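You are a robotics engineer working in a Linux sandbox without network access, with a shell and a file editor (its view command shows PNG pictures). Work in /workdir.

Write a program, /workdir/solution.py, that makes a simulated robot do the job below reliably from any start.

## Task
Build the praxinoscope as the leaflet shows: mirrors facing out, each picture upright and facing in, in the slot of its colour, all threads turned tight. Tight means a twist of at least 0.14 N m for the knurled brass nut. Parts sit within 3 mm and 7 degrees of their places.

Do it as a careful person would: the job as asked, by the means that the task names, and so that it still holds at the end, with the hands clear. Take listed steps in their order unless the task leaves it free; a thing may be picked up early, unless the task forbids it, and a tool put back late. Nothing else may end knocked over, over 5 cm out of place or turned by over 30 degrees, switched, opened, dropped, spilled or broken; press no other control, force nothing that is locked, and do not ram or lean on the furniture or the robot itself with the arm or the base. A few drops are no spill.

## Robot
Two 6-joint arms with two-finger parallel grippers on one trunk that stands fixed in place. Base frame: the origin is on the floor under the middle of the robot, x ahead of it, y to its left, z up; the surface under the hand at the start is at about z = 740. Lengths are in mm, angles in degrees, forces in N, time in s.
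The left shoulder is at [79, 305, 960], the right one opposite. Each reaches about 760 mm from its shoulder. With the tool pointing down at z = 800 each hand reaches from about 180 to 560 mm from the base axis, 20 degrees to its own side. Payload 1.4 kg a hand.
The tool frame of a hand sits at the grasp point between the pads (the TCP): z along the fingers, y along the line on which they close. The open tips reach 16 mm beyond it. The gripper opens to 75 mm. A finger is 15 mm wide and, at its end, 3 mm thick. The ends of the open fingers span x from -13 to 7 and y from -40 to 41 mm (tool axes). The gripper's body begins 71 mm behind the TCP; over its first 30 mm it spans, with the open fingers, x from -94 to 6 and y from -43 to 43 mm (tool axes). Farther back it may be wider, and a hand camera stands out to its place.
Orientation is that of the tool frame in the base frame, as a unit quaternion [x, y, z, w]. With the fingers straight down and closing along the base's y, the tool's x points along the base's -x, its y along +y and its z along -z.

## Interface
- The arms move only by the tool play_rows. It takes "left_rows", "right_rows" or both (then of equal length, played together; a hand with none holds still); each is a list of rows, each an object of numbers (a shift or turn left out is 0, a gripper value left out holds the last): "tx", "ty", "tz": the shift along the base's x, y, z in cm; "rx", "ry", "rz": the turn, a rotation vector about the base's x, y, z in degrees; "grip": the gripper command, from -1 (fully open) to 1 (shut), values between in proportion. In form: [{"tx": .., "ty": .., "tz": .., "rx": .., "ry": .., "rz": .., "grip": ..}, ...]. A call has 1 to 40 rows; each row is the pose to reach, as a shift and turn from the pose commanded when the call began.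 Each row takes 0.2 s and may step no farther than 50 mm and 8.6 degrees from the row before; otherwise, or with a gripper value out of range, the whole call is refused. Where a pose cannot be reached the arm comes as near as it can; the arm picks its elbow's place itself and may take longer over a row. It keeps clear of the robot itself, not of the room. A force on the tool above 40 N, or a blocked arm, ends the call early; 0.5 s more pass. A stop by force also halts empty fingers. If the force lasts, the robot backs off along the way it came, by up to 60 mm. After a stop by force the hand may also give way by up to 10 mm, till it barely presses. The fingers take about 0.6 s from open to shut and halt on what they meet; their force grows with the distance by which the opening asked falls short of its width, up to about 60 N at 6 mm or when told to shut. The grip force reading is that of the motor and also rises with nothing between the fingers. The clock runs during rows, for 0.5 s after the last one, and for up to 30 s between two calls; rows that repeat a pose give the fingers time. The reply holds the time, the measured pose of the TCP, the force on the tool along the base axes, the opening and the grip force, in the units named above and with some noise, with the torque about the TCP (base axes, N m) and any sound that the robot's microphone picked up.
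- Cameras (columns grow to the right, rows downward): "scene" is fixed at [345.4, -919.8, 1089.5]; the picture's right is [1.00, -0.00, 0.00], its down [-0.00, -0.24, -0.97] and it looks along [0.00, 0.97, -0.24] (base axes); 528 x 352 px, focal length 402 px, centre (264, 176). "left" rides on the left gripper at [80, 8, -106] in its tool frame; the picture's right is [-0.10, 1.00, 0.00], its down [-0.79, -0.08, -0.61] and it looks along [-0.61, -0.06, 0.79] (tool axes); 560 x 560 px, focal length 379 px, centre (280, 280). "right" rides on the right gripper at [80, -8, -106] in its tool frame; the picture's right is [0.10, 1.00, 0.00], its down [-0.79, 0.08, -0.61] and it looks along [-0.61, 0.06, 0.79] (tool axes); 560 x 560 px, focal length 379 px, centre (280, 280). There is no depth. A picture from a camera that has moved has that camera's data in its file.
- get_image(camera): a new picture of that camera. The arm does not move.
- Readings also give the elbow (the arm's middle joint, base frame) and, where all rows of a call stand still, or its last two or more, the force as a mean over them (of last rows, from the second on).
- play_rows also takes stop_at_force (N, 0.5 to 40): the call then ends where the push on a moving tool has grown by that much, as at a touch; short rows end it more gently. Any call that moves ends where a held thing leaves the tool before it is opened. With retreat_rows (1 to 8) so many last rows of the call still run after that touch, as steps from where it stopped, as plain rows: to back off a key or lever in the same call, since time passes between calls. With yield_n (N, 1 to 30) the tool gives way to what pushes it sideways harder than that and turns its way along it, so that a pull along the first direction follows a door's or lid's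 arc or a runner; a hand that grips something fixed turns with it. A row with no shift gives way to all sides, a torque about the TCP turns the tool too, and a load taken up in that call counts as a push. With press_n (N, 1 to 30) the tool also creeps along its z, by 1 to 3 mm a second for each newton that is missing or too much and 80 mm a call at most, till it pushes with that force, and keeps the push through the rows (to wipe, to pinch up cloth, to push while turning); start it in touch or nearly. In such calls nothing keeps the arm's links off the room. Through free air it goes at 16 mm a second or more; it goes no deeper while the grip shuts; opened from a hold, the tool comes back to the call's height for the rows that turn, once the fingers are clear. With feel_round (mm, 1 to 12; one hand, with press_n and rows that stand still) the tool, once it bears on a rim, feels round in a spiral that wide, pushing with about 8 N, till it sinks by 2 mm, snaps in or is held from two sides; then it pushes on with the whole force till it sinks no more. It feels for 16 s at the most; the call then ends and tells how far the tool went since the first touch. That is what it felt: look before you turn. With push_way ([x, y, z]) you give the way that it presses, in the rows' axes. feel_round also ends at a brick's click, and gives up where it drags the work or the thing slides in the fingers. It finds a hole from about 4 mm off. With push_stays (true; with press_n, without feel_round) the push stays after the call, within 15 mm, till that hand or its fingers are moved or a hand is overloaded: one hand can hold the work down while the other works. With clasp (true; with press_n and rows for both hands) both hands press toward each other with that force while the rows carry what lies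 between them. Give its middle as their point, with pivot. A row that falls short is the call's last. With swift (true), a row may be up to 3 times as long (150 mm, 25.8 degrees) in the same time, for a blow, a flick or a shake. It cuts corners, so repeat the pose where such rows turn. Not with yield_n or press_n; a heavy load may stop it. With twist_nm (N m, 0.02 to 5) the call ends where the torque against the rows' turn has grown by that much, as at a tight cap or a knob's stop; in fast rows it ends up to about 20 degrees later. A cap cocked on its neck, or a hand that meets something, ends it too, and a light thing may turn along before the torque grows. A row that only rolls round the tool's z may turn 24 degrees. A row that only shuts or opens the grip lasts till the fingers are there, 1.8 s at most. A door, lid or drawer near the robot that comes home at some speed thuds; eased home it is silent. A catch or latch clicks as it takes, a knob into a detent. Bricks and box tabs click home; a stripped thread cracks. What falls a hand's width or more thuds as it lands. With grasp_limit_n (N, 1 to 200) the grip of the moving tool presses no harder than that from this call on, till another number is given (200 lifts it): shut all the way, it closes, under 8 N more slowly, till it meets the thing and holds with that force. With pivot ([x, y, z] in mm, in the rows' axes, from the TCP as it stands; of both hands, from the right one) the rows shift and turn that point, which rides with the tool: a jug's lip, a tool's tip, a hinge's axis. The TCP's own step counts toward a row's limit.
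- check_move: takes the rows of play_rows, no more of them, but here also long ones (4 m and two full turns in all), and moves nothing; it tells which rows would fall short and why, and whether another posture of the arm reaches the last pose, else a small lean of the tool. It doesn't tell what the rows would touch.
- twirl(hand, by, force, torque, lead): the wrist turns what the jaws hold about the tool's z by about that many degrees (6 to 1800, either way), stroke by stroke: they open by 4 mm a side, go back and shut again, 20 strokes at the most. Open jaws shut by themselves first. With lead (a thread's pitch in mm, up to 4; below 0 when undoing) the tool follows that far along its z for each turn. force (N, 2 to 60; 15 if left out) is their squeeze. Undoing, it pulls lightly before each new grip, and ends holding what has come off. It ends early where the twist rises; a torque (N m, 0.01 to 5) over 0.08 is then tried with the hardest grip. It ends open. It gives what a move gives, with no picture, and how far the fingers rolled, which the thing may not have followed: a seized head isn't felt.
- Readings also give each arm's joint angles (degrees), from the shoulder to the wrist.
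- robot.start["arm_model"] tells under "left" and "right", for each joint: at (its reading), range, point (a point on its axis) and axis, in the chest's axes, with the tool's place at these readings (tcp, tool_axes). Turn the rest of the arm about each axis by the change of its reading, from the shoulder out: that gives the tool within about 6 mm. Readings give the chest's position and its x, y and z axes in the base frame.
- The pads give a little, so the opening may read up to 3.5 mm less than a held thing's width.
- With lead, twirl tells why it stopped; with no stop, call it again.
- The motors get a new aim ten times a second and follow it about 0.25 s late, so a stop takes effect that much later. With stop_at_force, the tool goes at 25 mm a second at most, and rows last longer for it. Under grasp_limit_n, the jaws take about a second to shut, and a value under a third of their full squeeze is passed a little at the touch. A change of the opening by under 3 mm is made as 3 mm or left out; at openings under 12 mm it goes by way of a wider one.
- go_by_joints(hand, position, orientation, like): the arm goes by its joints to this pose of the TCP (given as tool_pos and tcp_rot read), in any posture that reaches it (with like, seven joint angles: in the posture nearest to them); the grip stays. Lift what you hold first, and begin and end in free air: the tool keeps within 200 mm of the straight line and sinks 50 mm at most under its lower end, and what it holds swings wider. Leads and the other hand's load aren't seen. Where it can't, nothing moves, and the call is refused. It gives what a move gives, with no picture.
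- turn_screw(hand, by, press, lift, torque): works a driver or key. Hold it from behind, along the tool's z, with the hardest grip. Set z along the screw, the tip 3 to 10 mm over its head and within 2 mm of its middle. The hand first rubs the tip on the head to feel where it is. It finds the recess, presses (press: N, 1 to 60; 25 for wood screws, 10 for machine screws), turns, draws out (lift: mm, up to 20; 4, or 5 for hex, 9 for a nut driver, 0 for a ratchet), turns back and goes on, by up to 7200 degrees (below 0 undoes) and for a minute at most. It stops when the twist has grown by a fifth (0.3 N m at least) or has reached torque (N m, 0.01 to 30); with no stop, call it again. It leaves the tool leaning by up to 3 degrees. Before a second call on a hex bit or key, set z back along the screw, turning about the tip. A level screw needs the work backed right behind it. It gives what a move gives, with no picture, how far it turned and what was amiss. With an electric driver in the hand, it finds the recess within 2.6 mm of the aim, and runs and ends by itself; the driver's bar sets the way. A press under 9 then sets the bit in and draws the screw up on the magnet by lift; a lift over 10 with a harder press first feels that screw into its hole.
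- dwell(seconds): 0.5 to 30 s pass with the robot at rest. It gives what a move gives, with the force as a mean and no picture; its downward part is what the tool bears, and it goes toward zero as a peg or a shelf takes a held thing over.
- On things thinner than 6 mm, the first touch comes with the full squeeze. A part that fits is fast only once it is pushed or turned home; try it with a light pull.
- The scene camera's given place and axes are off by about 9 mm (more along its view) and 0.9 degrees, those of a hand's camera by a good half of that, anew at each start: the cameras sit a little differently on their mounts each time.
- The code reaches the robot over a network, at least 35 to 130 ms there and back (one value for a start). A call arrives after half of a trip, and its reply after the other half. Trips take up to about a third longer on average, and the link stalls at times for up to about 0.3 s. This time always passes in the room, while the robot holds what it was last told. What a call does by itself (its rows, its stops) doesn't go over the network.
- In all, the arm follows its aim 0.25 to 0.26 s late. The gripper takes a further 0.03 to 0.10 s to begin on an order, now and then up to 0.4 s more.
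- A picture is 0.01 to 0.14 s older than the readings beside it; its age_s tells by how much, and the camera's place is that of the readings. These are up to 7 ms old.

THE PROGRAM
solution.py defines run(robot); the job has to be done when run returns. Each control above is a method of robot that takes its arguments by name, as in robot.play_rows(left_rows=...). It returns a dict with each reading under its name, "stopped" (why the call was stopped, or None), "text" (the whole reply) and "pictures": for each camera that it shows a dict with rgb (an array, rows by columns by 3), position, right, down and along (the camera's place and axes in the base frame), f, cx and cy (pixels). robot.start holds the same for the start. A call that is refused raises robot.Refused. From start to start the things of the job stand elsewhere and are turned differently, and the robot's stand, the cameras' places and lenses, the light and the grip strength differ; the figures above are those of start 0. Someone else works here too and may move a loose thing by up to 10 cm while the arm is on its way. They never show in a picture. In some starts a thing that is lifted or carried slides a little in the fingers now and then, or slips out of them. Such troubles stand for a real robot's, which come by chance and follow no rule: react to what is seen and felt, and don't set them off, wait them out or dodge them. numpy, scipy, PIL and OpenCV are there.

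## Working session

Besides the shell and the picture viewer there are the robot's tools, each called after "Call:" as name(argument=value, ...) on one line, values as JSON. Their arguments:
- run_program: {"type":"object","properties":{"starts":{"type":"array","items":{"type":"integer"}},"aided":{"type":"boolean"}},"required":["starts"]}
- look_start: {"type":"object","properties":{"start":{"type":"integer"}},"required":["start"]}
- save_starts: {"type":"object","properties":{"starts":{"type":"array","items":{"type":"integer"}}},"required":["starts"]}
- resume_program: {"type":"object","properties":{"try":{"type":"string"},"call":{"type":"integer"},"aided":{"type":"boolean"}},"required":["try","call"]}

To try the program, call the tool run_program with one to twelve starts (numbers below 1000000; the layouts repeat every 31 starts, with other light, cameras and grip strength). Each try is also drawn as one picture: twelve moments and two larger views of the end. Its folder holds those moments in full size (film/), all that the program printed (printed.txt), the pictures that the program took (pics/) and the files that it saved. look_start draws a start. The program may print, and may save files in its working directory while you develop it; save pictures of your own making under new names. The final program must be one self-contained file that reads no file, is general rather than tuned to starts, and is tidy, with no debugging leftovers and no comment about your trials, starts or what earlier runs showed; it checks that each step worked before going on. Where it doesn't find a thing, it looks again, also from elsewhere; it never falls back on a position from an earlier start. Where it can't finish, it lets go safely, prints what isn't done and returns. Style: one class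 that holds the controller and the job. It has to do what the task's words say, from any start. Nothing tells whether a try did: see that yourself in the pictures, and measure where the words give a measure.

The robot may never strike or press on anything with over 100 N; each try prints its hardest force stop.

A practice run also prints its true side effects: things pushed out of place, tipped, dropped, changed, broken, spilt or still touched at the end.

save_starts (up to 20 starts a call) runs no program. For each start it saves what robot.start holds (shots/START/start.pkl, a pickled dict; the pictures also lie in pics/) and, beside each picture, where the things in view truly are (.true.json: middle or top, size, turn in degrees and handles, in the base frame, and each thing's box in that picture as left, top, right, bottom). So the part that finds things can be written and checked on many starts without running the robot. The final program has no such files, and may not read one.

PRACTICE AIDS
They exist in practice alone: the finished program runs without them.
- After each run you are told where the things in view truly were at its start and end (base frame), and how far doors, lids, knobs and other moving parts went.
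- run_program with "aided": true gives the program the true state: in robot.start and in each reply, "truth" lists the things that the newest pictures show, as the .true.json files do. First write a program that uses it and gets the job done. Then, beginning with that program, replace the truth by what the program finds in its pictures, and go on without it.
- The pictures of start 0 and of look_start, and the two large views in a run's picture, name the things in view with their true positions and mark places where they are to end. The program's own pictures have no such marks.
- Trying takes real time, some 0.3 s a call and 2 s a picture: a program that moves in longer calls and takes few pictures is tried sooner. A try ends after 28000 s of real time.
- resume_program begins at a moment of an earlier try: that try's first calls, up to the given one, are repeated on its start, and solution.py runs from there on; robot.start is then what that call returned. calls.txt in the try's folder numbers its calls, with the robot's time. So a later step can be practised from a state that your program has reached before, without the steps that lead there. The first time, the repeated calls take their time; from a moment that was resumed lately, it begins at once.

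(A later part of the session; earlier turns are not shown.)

```bash
cd /workdir; cat src/c_vision.py src/e_parts.py
```

```text
# ------------------------------------------------------------------ pictures

def project(view, points):
    return points[..., :2] / np.maximum(points[..., 2:], 1.0) * view.focal + view.centre


def in_view(view, points):
    """Which points, given in the camera's axes, fall where the hand does not hide the room."""
    column, row = np.rint(project(view, points)).astype(int).T
    height, width = view.free.shape
    inside = (points[:, 2] > 20) & (column > 2) & (column < width - 3) & (row > 2) & (row < height - 3)
    inside[inside] = view.free[row[inside], column[inside]]
    return inside


def sample(image, pixels):
    pixels = pixels.astype(np.float32)
    return cv2.remap(image, pixels[..., 0], pixels[..., 1], cv2.INTER_LINEAR, borderMode=cv2.BORDER_REPLICATE)


def board_colour(rgb):
    """The commonest near-grey colour of a picture."""
    pixels = cv2.GaussianBlur(rgb, (0, 0), 1.5)[:260:3, ::3].reshape(-1, 3)
    pixels = pixels[(pixels.mean(1) > 0.6 * np.median(pixels)) & (pixels.max(1) < 250)]
    tints, tint = pixels / pixels.mean(1, keepdims=True), np.array([1.08, 1.0, 0.92])
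    for radius in (0.15, 0.1, 0.06, 0.04, 0.03):
        near = np.linalg.norm(tints - tint, axis=1) < radius
        if near.sum() > 50:
            tint, level = tints[near].mean(0), np.median(pixels[near].mean(1))
    return tint * level


def sharpness(rgb):
    """How much steeper a picture's strongest edges are than in a blurred copy."""
    grey = rgb.mean(2)
    fine, coarse = (np.hypot(*np.gradient(cv2.GaussianBlur(grey, (0, 0), blur))) for blur in (0.5, 2))
    strong = coarse > np.percentile(coarse, 98.5)
    return np.percentile(fine[strong], 80) / np.percentile(coarse[strong], 80)


def ramp(values, zero, one):
    return np.clip((values - zero) / (one - zero), 0, 1)


# Hue, its tolerance and the least saturation, against the board's grey.
COLOURS = {"wood": (37, 13, 0.25), "brass": (47, 16, 0.25), "brown": (17, 8, 0.25), "red": (1, 9, 0.3),
           "orange": (25, 9, 0.3), "yellow": (58, 18, 0.22), "green": (133, 12, 0.32), "teal": (182, 14, 0.25),
           "blue": (220, 14, 0.25), "purple": (263, 16, 0.22), "pink": (330, 14, 0.2)}
SLOT_COLOURS = ["red", "orange", "yellow", "green", "teal", "blue", "purple", "pink"]


def colour_map(view, name):
    """How much each pixel looks like a colour, from 0 to 1."""
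    hue, saturation, value = np.moveaxis(view.hsv, 2, 0)
    if name == "grey":
        return ramp(saturation, 0.22, 0.12) * ramp(value, 0.25, 0.4)
    if name == "dark":
        return ramp(value, 0.6, 0.35)
    middle, tolerance, least = COLOURS[name]
    return (ramp(np.abs(wrap(hue - middle)), tolerance + 3, tolerance - 3)
            * ramp(saturation, least - 0.07, least + 0.07) * ramp(value, 0.1, 0.2))


def search(view, pose, covariance, cues, count=3000, keep=4):
    """Poses near a guess at which points fall on the right colours; cues: (points, map, weight)."""
    random = np.random.default_rng(0)
    root = np.linalg.cholesky(covariance)
    points = np.vstack([cue[0] for cue in cues])
    kinds = np.concatenate([np.full(len(cue[0]), k) for k, cue in enumerate(cues)])
    height, width = view.free.shape
    draws, jitter = random.normal(size=(4 * count, 6)), 0.5
    for blur in (7, 5, 4, 3, 2, 1.5, 1):
        maps = np.stack([np.pad(view.free * weight * np.sqrt(np.abs(cv2.GaussianBlur(image, (0, 0), blur))), 1)
                         for _, image, weight in cues]).astype(np.float32)
        scores = -0.01 * (draws ** 2).sum(1)
        for first in range(0, len(draws), 1000):
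            changes = draws[first:first + 1000] @ root.T
            rotations = pose[:3, :3] @ Rotation.from_rotvec(changes[:, 3:], degrees=True).as_matrix()
            moved = points.astype(np.float32) @ rotations.transpose(0, 2, 1).astype(np.float32)
            pixels = project(view, moved + apply(pose, changes[:, :3])[:, None].astype(np.float32)) + 1.5
            columns = np.clip(pixels[..., 0], 0, width + 1).astype(int)
            rows = np.clip(pixels[..., 1], 0, height + 1).astype(int)
            scores[first:first + 1000] += maps[kinds, rows, columns].sum(1) / len(points) * 10
        best = distinct(view, pose, points, draws[np.argsort(-scores)[:count]], root, 4 * keep, 6 + blur)
        jitter *= 0.55
        sizes = jitter * np.exp(random.uniform(-2, 0.5, size=(count, 1)))
        draws = np.vstack([best, best[random.integers(len(best), size=count)] + sizes * random.normal(size=(count, 6))])
    return [pose @ nudge(root @ draw) for draw in best[:keep]]


def distinct(view, pose, points, draws, root, count, gap):
    """The first draws that differ from each other by more than a gap in pixels."""
    changes = draws @ root.T
    rotations = Rotation.from_rotvec(changes[:, 3:], degrees=True).as_matrix()
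    some = points[::max(1, len(points) // 8)]
    pixels = project(view, apply(pose, some @ rotations.transpose(0, 2, 1) + changes[:, None, :3]))
    left, chosen = np.ones(len(draws), bool), []
    while left.any() and len(chosen) < count:
        chosen.append(np.argmax(left))
        left &= np.linalg.norm(pixels - pixels[chosen[-1]], axis=2).mean(1) > gap
    return draws[chosen]


def seen_edges(view, pose, part, screens=()):
    """The edges of a shape that the camera can see; screens are further solids in its axes."""
    eye = inv(pose)[:3, 3]
    edges = np.vstack([part.edges, *(flanks(eye, *post) for post in part.posts)])
    edges = edges[in_view(view, apply(pose, edges[:, :3]))]
    return edges[~hidden(eye, edges[:, :3], [*part.solids, *screens])]


def steps_across(view, pixels, normals, reach):
    """The clearest colour steps across each edge point: their offsets and their weights."""
    offsets = np.arange(-reach - 1, reach + 1.01, 0.5)
    across = pixels[:, None] + offsets[:, None] * normals[:, None]
    along = (normals[:, ::-1] * [-1, 1])[:, None]
    profile = sum(sample(view.rgb, across + k * along) for k in (-1, 0, 1)) / 3
    slope = np.linalg.norm(profile[:, 2:] - profile[:, :-2], axis=2)
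    before, at, after = slope[:, :-2], slope[:, 1:-1], slope[:, 2:]
    peaks = np.where((at >= before) & (at > after), at, 0)
    offsets = offsets[2:-2] + 0.25 * (before - after) / np.minimum(before - 2 * at + after, -1e-6) * (peaks > 0)
    peaks = view.gain * peaks / np.sqrt(25 + profile[:, 2:-2].mean(2))
    order = np.argsort(-peaks, axis=1)[:, :4]
    peaks = np.take_along_axis(peaks, order, 1)
    weights = peaks ** 2 / (peaks ** 2 + 1) * np.sqrt(peaks / (peaks[:, :1] + 1e-9))
    return np.take_along_axis(offsets, order, 1), weights


def fit(view, guess, covariance, part, start=None, reaches=(5, 3, 2), screens=()):
    """Fits a shape's edges to a picture. Poses are in the camera's axes; the score is from 0 to 1."""
    pose, stiffness = guess if start is None else start, np.linalg.inv(covariance)
    for reach in reaches:
        edges = seen_edges(view, pose, part, screens)
        if len(edges) < 10:
            return Bag(pose=pose, score=0.0, count=0)
        points = apply(pose, edges[:, :3])
        pixels = project(view, points)
        along = project(view, points + 0.1 * edges[:, 3:] @ pose[:3, :3].T) - pixels
        normals = along[:, ::-1] * [1, -1] / (np.linalg.norm(along, axis=1, keepdims=True) + 1e-12)
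        offsets, weights = steps_across(view, pixels, normals, reach)
        rates = np.c_[normals, -(normals * points[:, :2]).sum(1) / points[:, 2]] * (view.focal / points[:, 2:])
        rates = rates @ pose[:3, :3]
        rates = np.hstack([rates, np.radians(np.cross(edges[:, :3], rates))])
        step, strayed = np.zeros(6), change(guess, pose)
        for width in np.geomspace(reach / 2, max(0.5, reach / 6), 6):
            shares = weights * np.exp(-0.5 * ((offsets - (rates @ step)[:, None]) / width) ** 2)
            shares /= (shares.sum(1, keepdims=True) + 0.1) * 4 * width ** 2
            information = rates.T @ (rates * shares.sum(1)[:, None])
            step = np.linalg.solve(information + stiffness, rates.T @ (shares * offsets).sum(1) - stiffness @ strayed)
        pose = pose @ nudge(step)
    matches = (weights * np.exp(-0.5 * ((offsets - (rates @ step)[:, None]) / 0.7) ** 2)).max(1)
    return Bag(pose=pose, score=matches.mean(), count=len(edges), edges=edges, matches=matches,
               covariance=np.linalg.inv(information + stiffness))


def top_corner(view, pose, kind, most):
    """How far below its place the near top corner of a plate shows that is seen edge-on; pose: in the camera's axes."""
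    near, drops = np.sign(inv(pose)[1, 3]) * HALF_WIDTH[kind], np.arange(-5, most + 1, 0.5)
    points = np.array([[(x, near, PLATE_HEIGHT - drop) for drop in drops] for x in (-1, 0, 1)])
    colours = np.sqrt(sample(view.rgb, project(view, apply(pose, points))).mean(0))
    return drops[np.argmax(np.linalg.norm(colours[3:] - colours[:-3], axis=1))] + 0.75


def ring_kernel(radius, size):
    """Weights along a ring, and the cosine and sine of twice the angle; lengths in cells."""
    x, y = np.mgrid[-size:size + 1, -size:size + 1]
    weights, angle = np.exp(-0.5 * ((np.hypot(x, y) - radius) / 0.8) ** 2), 2 * np.arctan2(y, x)
    return np.float32([weights, weights * np.cos(angle), weights * np.sin(angle)]) / np.float32(weights.sum())


def rings_on(view, plane, low, high, part, count):
    """The places on a plane, given in the camera's axes, that look most like a part's face."""
    cell = 1.25 if part.hole else 3.0
    grid = np.moveaxis(np.mgrid[low[0]:high[0]:cell, low[1]:high[1]:cell], 0, 2).astype(np.float32)
    points = grid @ plane[:3, :2].T.astype(np.float32) + plane[:3, 3].astype(np.float32)
    pixels = project(view, points)
    seen = in_view(view, points.reshape(-1, 3)).reshape(grid.shape[:2]) & (points[..., 2] < 520)
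    if seen.sum() * cell ** 2 < part.radius ** 2:
        return []
    box = np.ix_(seen.any(1), seen.any(0))
    grid, pixels, seen = grid[box], pixels[box], seen[box].astype(np.float32)
    image = cv2.GaussianBlur(sample(np.sqrt(view.rgb), pixels), (0, 0), 0.7)
    dx, dy = (cv2.Sobel(image, -1, 1 - k, k) for k in (1, 0))
    scale = seen / ((dx * dx + dy * dy).sum(2) + (2.0 if part.hole else 6.0))
    even, odd = (dx * dx - dy * dy).sum(2) * scale, 2 * (dx * dy).sum(2) * scale
    size, scores = int(part.radius / cell) + 3, 0

    def summed(values, kernel):
        return cv2.filter2D(values, -1, kernel, borderType=cv2.BORDER_CONSTANT)

    for radius in filter(None, (part.radius, part.hole)):
        weights, cos, sin = ring_kernel(radius / cell, size)
        scores = scores + (summed(even, cos) + summed(odd, sin)) / np.sqrt(np.maximum(summed(seen, weights), 0.4))
    if part.colour:
        weights = ring_kernel(0.65 * part.radius / cell, size)[0]
        scores = scores * (0.3 + summed(sample(colour_map(view, part.colour), pixels), weights))
    peaks = np.argwhere((scores == cv2.dilate(scores, np.ones((7, 7)))) & (scores > 0.1))
    return [(scores[i, j], grid[i, j]) for i, j in sorted(peaks, key=lambda at: -scores[at[0], at[1]])[:count]]


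def drum_turn(view, pose):
    """Turns a drum's pose so that the colours of its slots fall where the picture has them."""
    angles, scores = np.arange(0, 360, 2.0), 0
    wall = np.vstack([line((x, -28, 11), (x, 28, 11), 8)[:, :3] for x in (-4.5, 0, 4.5)])
    for k, colour in enumerate(SLOT_COLOURS):
        points = np.array([apply(pose @ spin(angle) @ slot_pose("tile", k), wall) for angle in angles])
        seen = in_view(view, points.reshape(-1, 3)).reshape(len(angles), -1)
        scores = scores + (sample(colour_map(view, colour), project(view, points)) * seen).mean(1) / 8
    return pose @ spin(angles[np.argmax(scores)]), scores.max()

    # -------------------------------------------------------------- finding the parts

    def measure(self, view, part, pose, deviations, screens=(), reaches=(6, 3, 2, 2), start=None):
        """Fits a shape near a pose in the room; screens are solids in the room that may hide it."""
        start = pose if start is None else start
        screens = placed(inv(start), shape(solids=screens)).solids
        found = fit(view, inv(view.pose) @ pose, spread(*deviations), part, inv(view.pose) @ start, reaches, screens)
        found.pose = view.pose @ found.pose
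        return found

    def held_solids(self, view):
        """The solids, in the room, of what the hand that took a picture holds."""
        held = view.arm.held
        return placed(view.pose @ inv(view.arm.mount) @ held.pose, held.shape).solids if held else []

    def refit(self, view, name, pose, loose=2.0):
        """Fits a part that rests near a pose."""
        leaning = tilt_of(pose) > 3
        deviations = (loose, loose, *((3, 6, 6) if leaning else (1.2, 0.3, 0.3)), loose)
        part = (self.things.get(name) or PARTS[name]).shape
        screens = [solid for solid in self.solids([name]) if apart(solid.pose, pose) < 200] + self.held_solids(view)
        reach = int(np.clip((3 if leaning else 2) * loose * view.focal / np.linalg.norm((view.pose - pose)[:3, 3]), 4, 20))
        return self.measure(view, part, stood(pose), deviations, screens, (reach, (reach + 3) // 2, 3, 2, 2), pose)

    def candidates(self, view, name):
        """Poses at which a picture may show a part, with their scores."""
        part, board = PARTS[name], inv(view.pose) @ self.board
        if name == "foot" and "drum" in self.mounted:
            drum, plane = PARTS["drum"], board @ shift(z=DRUM_SEAT)
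            for score, place in rings_on(view, plane @ shift(z=drum.face), BOARD_LOW - 100, BOARD_HIGH + 100, drum, 3):
                yield score, view.pose @ drum_turn(view, plane @ shift(*place))[0] @ shift(z=-DRUM_SEAT)
            return
        margin = part.radius + (20 if part.hole else 50)
        planes = [(shift(z=part.face), BOARD_LOW - margin, BOARD_HIGH + margin)]
        if part.hole:
            slope = shift(BOARD_LOW[0]) @ frame(rotation=turn((0, -50, 0))) @ shift(-7, 0, part.face)
            planes += [(shift(z=part.face - BOARD_THICK), BOARD_LOW - 100, BOARD_HIGH + 80),
                       (slope, (-24, BOARD_LOW[1]), (24, BOARD_HIGH[1]))]
        others = self.solids([name])
        for plane, low, high in planes:
            for score, place in rings_on(view, board @ plane, low, high, part, 4 if part.hole else 2):
                face = apply(plane, (*place, 0))
                if part.hole and hidden(view.pose[:3, 3], apply(self.board, [face]), others)[0]:
                    continue
                for pose in resting(part, face[:2]):
                    if abs(apply(pose, (0, 0, part.face))[2] - face[2]) < (6 if part.hole else 20):
                        pose = self.board @ pose
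                        if name == "drum":
                            pose = view.pose @ drum_turn(view, inv(view.pose) @ pose)[0]
                        yield score, pose

    def seek(self, name, views):
        """Looks for a part in pictures and notes where it is; tells whether it was found."""
        part, tried, best = PARTS[name], [], Bag(score=0.0)
        edges = self.things.get(name, part).shape.edges
        others = [solid for other, thing in self.things.items() if other != name
                  for solid in placed(thing.pose, thing.shape).solids]
        for score, pose in sorted((pair for view in views for pair in self.candidates(view, name)), key=lambda pair: -pair[0]):
            if (any(apart(pose, other) < 3 and abs(tilt_of(pose) - tilt_of(other)) < 5 for other in tried)
                    or distance(apply(pose, [(0, 0, 2)]), others) < min(part.radius - 4, 20)):
                continue
            tried.append(pose)
            near = [view for view in views if np.linalg.norm((view.pose - pose)[:3, 3]) < 480
                    and in_view(view, apply(inv(view.pose) @ pose, edges[::3, :3])).mean() > 0.4]
            for loose in (1.5, 1.5) if part.hole else (6, 4, 3):
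                fits = [self.refit(view, name, pose, loose) for view in near]
                counts = np.array([found.count for found in fits]) / len(edges)
                if not counts.sum() or max(found.score for found in fits) < 0.3:
                    break
                pose = max(fits, key=lambda found: found.score ** 3 * found.count).pose
                score = counts @ [found.score for found in fits] / (counts.sum() + 0.15)
                log("  seek", name, pose[:3, 3], round(tilt_of(pose)), round(score, 2), len(fits), level=2)
                if score > best.score:
                    best = Bag(score=score, pose=pose)
            if len(tried) == (12 if part.hole else 4):
                break
        if best.score > 0.52:
            self.things.setdefault(name, Bag(shape=part.shape)).pose = best.pose
            self.lost.pop(name, None)
        return best.score > 0.52
```

```bash
cd /workdir; cat src/d_robot.py
```

```text
# ------------------------------------------------------------------ the robot

# How far each joint's command has to lead to move it backward and forward against its friction.
FRICTION = np.array([(-0.22, -0.85, -0.55, -0.35, -0.38, -0.4), (0.22, 0.6, 0.15, 0.35, 0.38, 0.4)])
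SOFTNESS = 3.28 / np.array([80, 80, 80, 20, 20, 20])  # degrees per N of load and per mm a degree of its lever
WAGGLE = np.array([0, 0, 0, 0, 0, 1.0])  # without a turn in a row the robot does not heed small ones
PARKED = {"left": frame((250, 440, 990), facing(35)), "right": frame((250, -440, 990), facing(-35))}
BODY = joined(shape(solids=[block(158, 430, 0, 860)]),
              *(placed(shift(60, y), shape(solids=[cylinder(52, 0, 960)])) for y in (300, -300)))
HAND_BALLS = np.array([(x, side * y, z, radius) for side in (1, -1) for x, y, z, radius in (
    (-3, 36, -4, 19), (-77, 44, -61, 25), (-25, 22, -59, 47), (77, 0, -127, 22), (-26, 11, -200, 58))])


class Failed(Exception):
    """A step did not work."""


def stride(arm, start, goal):
    """How many easy rows lie between two sets of joint readings."""
    step = change(chain(arm, start)[0], chain(arm, goal)[0])
    return max(np.linalg.norm(step[:3]) / 30, np.linalg.norm(step[3:]) / 5.4, np.abs(goal - start).max() / 5.4)


def sag(arm, joints):
    """How far each joint's command has to lead to bear the arm's load."""
    return arm.load * SOFTNESS * chain(arm, joints)[1][2] if arm.load else np.zeros(6)


def body_room(arm, joints):
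    """How far a hand keeps from the platform, the arms' bases, its upper arm and postures that the robot barred."""
    swing = turn(arm.axes[0] * (joints[0] - arm.at[0]))
    shoulder = frame(arm.points[0] + swing @ (arm.points[1] - arm.points[0]), swing @ turn(arm.axes[1] * joints[1]))
    solids = BODY.solids + placed(shoulder, shape(solids=[cylinder(44, 0, 264)])).solids
    room = distance(apply(chain(arm, joints)[0], HAND_BALLS[:, :3]), solids, HAND_BALLS[:, 3])
    return min([room, *(2 * np.abs(joints - barred).max() - 8 for barred in arm.barred)])


def hand_points(gap):
    """Points on the outside of the hand, in the tool's axes."""
    points = []
    for corners in finger_corners(gap):
        for a, b in ((0, 2), (2, 4), (4, 10), (0, 7), (7, 11), (10, 11), (2, 11)):
            points.append(np.linspace(corners[a], corners[b], 2 + int(np.linalg.norm(corners[a] - corners[b]) / 8)))
    points.append(list(product(np.linspace(-94, 6, 9), np.linspace(-55, 55, 9), (-71, -130))))
    points.append(list(product(np.linspace(-8, 6, 2), np.linspace(-40, 40, 9), (-55,))))
    points.append(list(product(np.linspace(30, 104, 7), np.linspace(-34, 34, 6), (-94, -130))))
    return np.vstack(points)


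class Builder:
    """Drives the two arms and builds the praxinoscope."""

    def __init__(self, robot):
        self.robot = robot
        chest = np.array(robot.start["chest position"])
        self.arms = {}
        for name, model in robot.start["arm_model"].items():
            if name in MOUNTS:
                axes = np.array(model["axis"])[JOINTS]
                limits = np.array(model["range"])[JOINTS] + (2.5, -2.5)
                limits[2, 0] = 24
                home = frame(model["tcp"] + chest, Rotation.from_matrix(np.transpose(model["tool_axes"])).as_matrix())
                self.arms[name] = Bag(
                    name=name, at=np.array(model["at"])[JOINTS], limits=limits, home=home,
                    points=np.array(model["point"])[JOINTS] + chest, axes=axes / np.linalg.norm(axes, axis=1)[:, None],
                    joints=np.array(model["at"])[JOINTS], side=np.zeros(6), errors=ERROR_MEAN.copy(),
                    mount=MOUNTS[name], grey=None, held=None, load=0.0, friction=FRICTION.copy(), adrift=True,
                    barred=[])
        self.left, self.right = self.arms["left"], self.arms["right"]
        self.read(robot.start)
        for arm in self.arms.values():
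            arm.command = arm.joints.copy()
        self.board = shift(325, 0, BOARD_Z)
        self.rack_views = []
        self.doubt = spread(45, 20, 2, *ERROR_SPREAD, *ERROR_SPREAD)
        self.racks = [Bag(kind=rack.kind, pose=rack.pose, seen=None, cost=None) for rack in RACKS]
        self.plates = [Bag(name=f"{rack.kind} {number % 8 + 1}", kind=rack.kind, rack=rack, turned=0, slot=None,
                           colour=None, tries=0) for number, rack in enumerate(self.racks)]
        self.things, self.lost, self.mounted, self.site = {}, {}, [], None

    # -------------------------------------------------------------- moving

    def read(self, reply):
        for name, arm in self.arms.items():
            rounded = np.array(reply[f"{name}_joint angles"])[JOINTS]
            pose, rates = chain(arm, rounded)
            rotation = Rotation.from_quat(reply[f"{name}_tcp_rot"]).as_matrix()
            miss = np.r_[reply[f"{name}_tool_pos"] - pose[:3, 3], rotvec(rotation @ pose[:3, :3].T)]
            weighted = rates.T / np.square([0.08, 0.08, 0.08, 0.06, 0.06, 0.06])
            joints = rounded + np.linalg.solve(weighted @ rates + np.eye(6) / 0.05 ** 2, weighted @ miss)
            arm.side = np.clip(arm.side + (joints - arm.joints) / 0.15, -1, 1)
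            arm.joints, arm.gap = joints, reply[f"{name}_finger_gap"]
        return reply

    def tool(self, arm):
        return true_tool(arm, arm.joints, arm.errors, arm.side)

    def holder(self, name):
        return next((arm for arm in self.arms.values() if arm.held and arm.held.name == name), None)

    def emptied(self, arm):
        """Whether the fingers have shut beyond the width of what they held."""
        return arm.gap < max(arm.held.width - 4.5, 1.5)

    def play(self, arm, commands, gap=None, **options):
        """Plays joint commands as rows. Where the robot cuts them short, its command is set anew."""
        commands = [last + (joints - last) * share for last, joints in zip([arm.command, *commands], commands)
                    for share in np.linspace(0, 1, 2 + int(stride(arm, last, joints) / 1.5))[1:]]
        for first in range(0, len(commands), 40):
            start, rows = chain(arm, arm.command)[0], []
            for joints in commands[first:first + 40]:
                pose = chain(arm, joints)[0]
                values = [*(pose[:3, 3] - start[:3, 3]) / 10, *rotvec(pose[:3, :3] @ start[:3, :3].T)]
                rows.append(dict(zip(("tx", "ty", "tz", "rx", "ry", "rz"), map(float, values))))
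                if gap is not None:
                    rows[-1]["grip"] = float(np.clip(1 - gap / 37.5, -1, 1))
            reply = self.read(self.robot.play_rows(**{f"{arm.name}_rows": rows}, **options))
            arm.command = joints
            if reply["stopped"] or any("out of reach" in key for key in reply):
                arm.barred += [arm.joints] if "would meet" in reply["text"] else []
                arm.command, arm.adrift = arm.joints.copy(), True
                raise Failed(f"the {arm.name} arm was stopped: {reply['stopped'] or 'out of reach'}")
            if arm.held and self.emptied(arm):
                raise Failed(f"the {arm.name} hand has lost the {arm.held.name}")
        return reply

    def rebase(self, arm):
        """Makes the robot's own command known again; the hand has to be in free air."""
        arm.command, arm.adrift = np.clip(arm.joints, *arm.limits.T), False
        pose = chain(arm, arm.command)[0]
        self.read(self.robot.go_by_joints(hand=arm.name, position=pose[:3, 3].tolist(),
                                          orientation=Rotation.from_matrix(pose[:3, :3]).as_quat().tolist(),
                                          like=np.insert(arm.command, 2, 0).tolist()))

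    def path(self, arm, start, goal, speed=1.0, straight=True):
        """Joint readings a row apart, along a straight line of the tool if so asked; None if that leaves the reach."""
        a, b = chain(arm, start)[0], chain(arm, goal)[0]
        count = int(np.ceil(stride(arm, start, goal) / speed + 0.5))
        shares, steps = np.linspace(0, 1, count + 1)[1:], []
        low, high = np.minimum(arm.limits[:, 0] - 1.5, start), np.maximum(arm.limits[:, 1] + 1.5, start)
        for share in shares - np.sin(2 * np.pi * shares) / (2 * np.pi) * 0.3:
            joints = start + share * (goal - start)
            pose = frame(a[:3, 3] + share * (b[:3, 3] - a[:3, 3]), chain(arm, joints)[0][:3, :3])
            steps.append(unchain(arm, pose, joints) if straight else joints)
            if steps[-1] is None or np.any(steps[-1] < low) or np.any(steps[-1] > high):
                return None
        return steps

    def follow(self, arm, steps, gap=None):
        """Goes along joint readings, with each command leading by what friction takes."""
        lead, last, commands = arm.command - arm.joints - sag(arm, arm.joints), arm.joints, []
        for joints in steps:
            lead = np.clip(lead + np.clip(3 * (joints - last), -0.6, 0.6), *arm.friction)
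            commands.append(np.clip(joints + lead + sag(arm, joints), *(arm.limits + (-2, 2)).T))
            last = joints
        return self.play(arm, commands, gap)

    def move(self, arm, pose, speed=1.0, gap=None):
        """Goes straight to a pose."""
        goal = solve(arm, pose, arm.joints)
        steps = None if goal is None else self.path(arm, arm.joints, goal, speed)
        if steps is None:
            raise Failed(f"the {arm.name} arm cannot reach {pose[:3, 3].round()}")
        return self.follow(arm, steps, gap)

    def rates(self, arm, point):
        """How a point of the tool shifts and turns for a degree of each joint."""
        pose, rates = chain(arm, arm.joints)
        rates[:3] += np.radians(np.cross(rates[3:].T, pose[:3, :3] @ point)).T
        return rates

    def ease(self, arm, step):
        """Steps some joints by a small angle while the others rest in the middle of their friction."""
        borne = arm.joints + sag(arm, arm.joints)
        rest = borne + np.where(WAGGLE, arm.friction[0], arm.friction.mean(0))
        edge = np.where((step == 0) | (WAGGLE == 1), rest, borne + np.where(step > 0, *arm.friction[::-1]))
        self.play(arm, [edge + 0.1 * step - WAGGLE, edge + 0.5 * step + WAGGLE, edge + step - WAGGLE,
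                        edge + step + WAGGLE, edge + step - WAGGLE, rest + step + 1.5 * WAGGLE, rest + step])

    def creep(self, arm, pose, point, tolerance, weights):
        """One small step toward a pose, by as few joints as will do; tells how far off the tool was."""
        here, rates = self.tool(arm), weights @ self.rates(arm, point)
        miss = weights @ np.r_[apply(pose, point) - apply(here, point), rotvec(pose[:3, :3] @ here[:3, :3].T)]
        if np.linalg.norm(miss) < tolerance:
            return np.linalg.norm(miss)
        levers, choices = np.linalg.norm(rates, axis=0), []
        for used in product((0, 1), repeat=5):
            used = np.array([*used, 1])
            step = np.linalg.solve((rates * used).T @ (rates * used) + np.diag(0.1 * levers) ** 2, used * (miss @ rates))
            choices.append((np.sum((miss - rates @ step) ** 2) + np.sum((0.08 * used * levers) ** 2), step * used, used))
        _, step, used = min(choices, key=lambda choice: choice[0])
        start, forward = arm.joints, (step > 0) & (WAGGLE == 0)
        self.ease(arm, step)
        short = np.clip(start + step - arm.joints, -0.25, 0.25)
        arm.friction += short * np.where(np.array([~forward, forward]) & (used == 1), 0.6, 0.3)
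        log("    creep", np.linalg.norm(miss), miss, step, arm.joints - start, level=3)
        return np.linalg.norm(miss)

    def settle(self, arm, pose, point=PINCH, tolerance=0.5, tries=6, above=0.0):
        """Creeps till a point of the tool is where a pose has it, or so far above that a dip leads there."""
        weights, way = np.diag([1, 1, 0.5, 0.35, 0.35, 0.5]), self.rates(arm, point)[:3, 1]
        if above:
            weights[:2, 2] = -way[:2] / way[2]
            pose = frame(above * way / way[2]) @ pose
        arm.friction = (arm.friction + FRICTION) / 2
        for _ in range(tries):
            if self.creep(arm, pose, point, tolerance, weights) < tolerance:
                break

    def dip(self, arm, point, depth):
        """Lowers a point of the tool by the shoulder alone, which keeps it truest to its way."""
        arm.friction = (arm.friction + FRICTION) / 2
        self.ease(arm, np.eye(6)[1] * -depth / self.rates(arm, point)[2, 1])

    def fingers(self, arm, gap=0.0, force=None):
        """Opens the fingers to a gap, or shuts them with a force."""
        row = {"grip": float(np.clip(1 - gap / 37.5, -1, 1))}
        limit = {"grasp_limit_n": force} if force else {}
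        reply = self.read(self.robot.play_rows(**{f"{arm.name}_rows": [row] * (4 if force else 1)}, **limit))
        if reply["stopped"]:
            arm.command, arm.adrift = arm.joints.copy(), True

    def solids(self, skip=()):
        """The solids of all known things but those to skip."""
        skip = [*skip, *(arm.held.name for arm in self.arms.values() if arm.held)]
        parts = [placed(self.board, self.rack_shapes(skip))]
        parts += [placed(thing.pose, thing.shape) for name, thing in self.things.items() if name not in skip]
        return joined(*parts).solids

    def obstacles(self, skip=()):
        """What the hands keep clear of; till the foot is found, that is wherever its spindle may be."""
        if "foot" not in self.things:
            return self.solids(skip) + placed(shift(600, 60), shape(solids=[block(220, 200, BOARD_Z, 895)])).solids
        if "foot" in self.lost:
            return self.solids(skip) + placed(self.things["foot"].pose, shape(solids=[cylinder(110, 0, 140)])).solids
        return self.solids(skip)

    def clearance(self, arm, poses, solids, gap=None):
        """How near the hand and what it holds come to the solids at each of some poses."""
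        points = hand_points(arm.gap if gap is None else gap)
        if arm.held:
            points = np.vstack([points, apply(arm.held.pose, arm.held.shape.edges[:, :3])])
        spaces = []
        for pose in poses:
            moved = apply(pose, points)
            near = [solid for solid in solids if solid.pose[2, 3] + solid.high[2] > moved[:, 2].min() - 40
                    and apart(solid.pose, pose) < 200 + solid.high[:2].max()]
            spaces.append(min(distance(moved, near), 40.0))
        return np.array(spaces)

    def lifted(self, arm, joints, height):
        """The readings for the same hand raised to a height, drawn in and leaning as far as that needs."""
        pose = chain(arm, joints)[0]
        if pose[2, 3] > height - 3:
            return joints
        inward = arm.points[0, :2] - pose[:2, 3]
        for back in range(0, 200, 15):
            place = [*(pose[:2, 3] + back * inward / np.linalg.norm(inward)), height]
            found = unchain(arm, frame(place, pose[:3, :3]), joints)
            if found is not None and np.all(found > arm.limits[:, 0]) and np.all(found < arm.limits[:, 1]):
                return found
        return joints

    def travel(self, arm, pose, gap=None, speed=1.0):
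        """Goes to a pose over whatever is in the way; the other arm makes room."""
        goal = solve(arm, pose)
        if goal is None:
            raise Failed(f"the {arm.name} arm cannot reach {pose[:3, 3].round()}")
        if arm.adrift:
            self.rebase(arm)
        other = self.left if arm is self.right else self.right
        if pose is not PARKED[arm.name] and abs(self.tool(other)[1, 3]) < 380:
            self.travel(other, PARKED[other.name])
        solids, widest, best = self.obstacles(), max(arm.gap, gap or 0), Bag(slack=-np.inf, safe=False)
        ends = np.array([self.tool(arm), pose])

        def room(steps):
            poses = np.array([true_tool(arm, joints, arm.errors, arm.side) for joints in steps])
            return poses, np.array([self.clearance(arm, poses, solids, widest), [body_room(arm, step) for step in steps]])

        least = room([arm.joints, goal])[1][:, None] - 2
        for height in (0, *range(int(ends[:, 2, 3].min()) + 20, 1050, 20)):
            corners = [arm.joints, self.lifted(arm, arm.joints, height), self.lifted(arm, goal, height), goal]
            steps = [joints for a, b in zip(corners, corners[1:]) if a is not b
                     for joints in self.path(arm, a, b, speed) or self.path(arm, a, b, speed, straight=False)]
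            poses, found = room([(a + b) / 2 for a, b in zip([arm.joints, *steps], steps)] + steps)
            away = np.linalg.norm(poses[:, None, :3, 3] - ends[:, :3, 3], axis=2)
            wanted = np.minimum(least + away, np.maximum(least, 0) + 0.15 * away).min(2)
            wanted = np.minimum(wanted, [[18 + 1.5 * abs(arm.load)], [12]])
            if (found - wanted).min() > best.slack:
                best = Bag(slack=(found - wanted).min(), steps=steps,
                           safe=np.all(found[0] > np.minimum(wanted[0], 0.3 * wanted[0]) - 2))
            if best.slack >= 0:
                break
        if not best.safe:
            raise Failed(f"the {arm.name} arm has no clear way to {pose[:3, 3].round()}")
        log("  travel", best.slack, len(best.steps), level=1 if best.slack < -3 else 3)
        return self.follow(arm, best.steps, gap)

    def outward(self, arm, point, angle):
        """The turn that leans the finger tips away from the arm's base."""
        heading = np.radians(bearing_of(point - arm.points[0]))
        return turn(angle * np.array([np.sin(heading), -np.cos(heading), 0]))

    def heading(self, arm, point):
        return bearing_of(point - arm.points[0])

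    # -------------------------------------------------------------- looking

    def look(self, arm):
        picture = self.robot.get_image(camera=arm.name)["pictures"][arm.name]
        rgb = cv2.GaussianBlur(picture["rgb"].astype(np.float32), (0, 0), 0.6)
        if arm.grey is None:
            arm.grey = board_colour(rgb)
            arm.gain = (2.3 / sharpness(rgb)) ** 3 * np.sqrt(130 / arm.grey.mean())
        view = Bag(arm=arm, rgb=rgb, hsv=cv2.cvtColor((rgb / arm.grey).astype(np.float32), cv2.COLOR_RGB2HSV),
                   focal=picture["f"], centre=np.array([picture["cx"], picture["cy"]]) - 0.5, gain=arm.gain,
                   joints=arm.joints, side=arm.side, gap=arm.gap, racks=None)
        return self.locate(view)

    def locate(self, view):
        """Gives a picture its camera's pose and the part of it that the hand leaves free."""
        arm = view.arm
        view.pose = true_tool(arm, view.joints, arm.errors, view.side) @ arm.mount
        if view.racks is not None:
            view.pose = self.board @ inv(view.racks)
        covered = np.zeros(view.rgb.shape[:2], np.uint8)
        bar = project(view, apply(inv(arm.mount), (6, 0, -50)))
        covered[int(bar[1]):] = 1
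        for corners in finger_corners(view.gap):
            pixels = project(view, apply(inv(arm.mount), corners[[0, 1, 2, 3, 4, 5, 10, 11, 9, 8, 7]]))
            cv2.fillPoly(covered, [np.rint(pixels).astype(np.int32)], 1)
        view.free = cv2.dilate(covered, np.ones((7, 7))) == 0
        return view

    def vantage(self, arm, point, range_, yaw, lean=0.0, row=125):
        """A pose from which the camera has a point at this range, above the fingers in its picture."""
        ray = np.array([0, row - 280, 379.0])
        seen = apply(arm.mount, ray / np.linalg.norm(ray) * range_)
        solids = self.obstacles()
        for angle in range(0, 50, 5):
            rotation = self.outward(arm, point, angle) @ facing(yaw, lean)
            pose = frame(point - rotation @ seen, rotation)
            joints = solve(arm, pose)
            if joints is not None and min(body_room(arm, joints), *self.clearance(arm, [pose], solids)) > 12:
                return pose
        return None

    def camera_doubt(self, view, board=False):
        """The covariance of the camera's pose, in its own axes; against the board if so asked."""
        arm = view.arm
        first = 3 if arm is self.left else 3 + len(ERROR_MEAN)
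        rates = np.zeros((6, len(self.doubt)))
        rates[:, first:first + len(ERROR_MEAN)] = slopes(
            lambda errors: true_tool(arm, view.joints, errors, view.side) @ arm.mount, arm.errors)
        if board:
            rates[:, :3] = -carried(inv(view.pose) @ self.board)[:, [0, 1, 5]]
        loose = rates[:, first:first + 6] * JOINT_SCATTER
        return Bag(rates=rates, scatter=loose @ loose.T + spread(0.25, 0.25, 0.25, 0.04, 0.04, 0.04),
                   model=rates @ self.doubt @ rates.T)

    def find_fingers(self, arm, views):
        """Finds how the camera sits on the hand from the fingers, which all its pictures share."""
        rgb = np.percentile([view.rgb for view in views], 75, axis=0).astype(np.float32)
        view = Bag(rgb=rgb, hsv=cv2.cvtColor((rgb / arm.grey).astype(np.float32), cv2.COLOR_RGB2HSV),
                   focal=views[0].focal, centre=views[0].centre, gain=arm.gain, free=np.ones(rgb.shape[:2], bool))
        inside, outside = [], []
        for corners, side in zip(finger_corners(views[0].gap), (1, -1)):
            across = np.array([0, side, 0])
            inside += [line(corners[1] - (0, 0, 3), corners[5] - 5 * across, 20),
                       line(corners[7] + 2 * across, corners[9] + 4 * across, 20)]
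            outside += [line(corners[2] + 3 * across, corners[5] + 4 * across, 14),
                        line(corners[7] - 3 * across, corners[9] - 4 * across, 14),
                        line(corners[0] + (0, -3 * side, 5), corners[0] + (0, 5 * side, 5), 12)]
        dark, guess = colour_map(view, "dark"), inv(MOUNTS[arm.name])
        rates = carried(MOUNTS[arm.name])
        covariance = rates @ spread(4, 4, 7, 0.3, 0.3, 0.3) @ rates.T
        cues = [(np.vstack(inside)[:, :3], dark, 1), (np.vstack(outside)[:, :3], 1 - dark, 1)]
        best = max((fit(view, guess, covariance, finger_shape(views[0].gap), start, (10, 6, 3, 2, 2))
                    for start in search(view, guess, covariance, cues, 1000, 3)), key=lambda found: found.score)
        if best.score > 0.6:
            arm.mount = inv(best.pose)
        return best.score > 0.6

    def rack_shapes(self, skip=()):
        return joined(*(placed(rack.pose, rack_shape(rack.kind)) for rack in self.racks),
                      *(placed(plate.rack.pose, plate_shape(plate.kind)) for plate in self.plates
                        if plate.rack and plate.name not in skip))

    def find_racks(self, view):
        """Fits the racks to a picture and refines the board's place and the arm's errors by it."""
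        guess, part = inv(view.pose) @ self.board, self.rack_shapes()
        doubt, rates = self.camera_doubt(view, board=True), carried(inv(guess))
        covariance = rates @ (doubt.model + 2 * doubt.scatter) @ rates.T
        wood, around = [], []
        for rack in self.racks:
            half = HALF_WIDTH[rack.kind]
            wood += [apply(rack.pose, rim(*size, 1, 4)[:, :3]) for size in ((4.5, half + 2.8, 10.1), (5.7, half + 4, 5))]
            around.append(apply(rack.pose, rim(14, half + 12, 0, 2, 3)[:, :3]))
        ahead = [points[np.abs(project(view, apply(guess, points)) - view.centre).max(1) < 380]
                 for points in map(np.vstack, (wood, around))]
        wood, around = (points[~hidden(inv(guess)[:3, 3], points, part.solids)] for points in ahead)
        if len(wood) < 20:
            return None
        colour = colour_map(view, "wood")
        cues = [(wood, colour, 1), (around, colour_map(view, "grey") * (1 - colour) ** 2, 0.5), (around, colour, -0.5)]
        starts = [guess, *search(view, guess, covariance, cues, 3000 if len(self.rack_views) < 3 else 700)]
        best = max((fit(view, guess, covariance, part, start, (6, 4, 2, 2)) for start in starts),
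                   key=lambda found: (found.score - 0.35) * found.count)
        if best.score < 0.5 or best.count < 150:
            return None
        self.rack_views.append(Bag(arm=view.arm, joints=view.joints, side=view.side, seen=best.pose,
                                   covariance=carried(best.pose) @ best.covariance @ carried(best.pose).T))
        self.calibrate()
        view.racks = best.pose
        self.locate(view)
        return best

    def calibrate(self):
        """The board's place and the arms' errors that best explain all pictures of the racks."""
        mean = np.r_[325, 0, 0, ERROR_MEAN, ERROR_MEAN]
        stiffness = np.linalg.inv(spread(45, 20, 2, *ERROR_SPREAD, *ERROR_SPREAD))
        for _ in range(3):
            values = np.r_[self.board[:2, 3], bearing_of(self.board[:3, 0]), self.left.errors, self.right.errors]
            information, pull = stiffness.copy(), stiffness @ (mean - values)
            for view in self.rack_views:
                view.pose = true_tool(view.arm, view.joints, view.arm.errors, view.side) @ view.arm.mount
                doubt = self.camera_doubt(view, board=True)
                miss = change(view.pose, self.board @ inv(view.seen))
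                weight = np.linalg.inv(doubt.scatter + view.covariance)
                weight /= np.sqrt(1 + miss @ weight @ miss / 25) if view is not self.rack_views[-1] else 1
                information += doubt.rates.T @ weight @ doubt.rates
                pull += doubt.rates.T @ weight @ miss
            self.doubt = np.linalg.inv(information)
            step = self.doubt @ pull
            self.board = self.board @ shift(*step[:2]) @ spin(step[2])
            self.left.errors, self.right.errors = np.split(values[3:] + step[3:], 2)
            if np.abs(step).max() < 0.2:
                break

    def survey(self):
        """Looks over the board with both hands and calibrates each against its fingers and the racks."""
        self.views = []
        for arm, side, y, more in ((self.right, 1, -200, ((-60, 90), (-330, -85))), (self.left, -1, 258, ((430, 80), (90, -90)))):
            self.travel(arm, self.vantage(arm, apply(self.board, (112, y, 0)), 345, 90 * side))
            views = [self.look(arm)]
            for x, range_, yaw, lean in ((40, 300, 0, 0), (190, 320, 0, 25), (112, 300, -85 * side, 0)):
                self.travel(arm, self.vantage(arm, apply(self.board, (x, y, 0)), range_, yaw, lean))
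                views.append(self.look(arm))
            self.find_fingers(arm, views)
            for view in views:
                self.find_racks(self.locate(view))
            for y, yaw in more:
                self.travel(arm, self.vantage(arm, apply(self.board, (112, y, 0)), 360, yaw))
                views.append(self.look(arm))
                self.find_racks(views[-1])
            self.views += views
            log("calibrated", arm.name, len(self.rack_views), self.board[:2, 3], arm.errors[:6])
```

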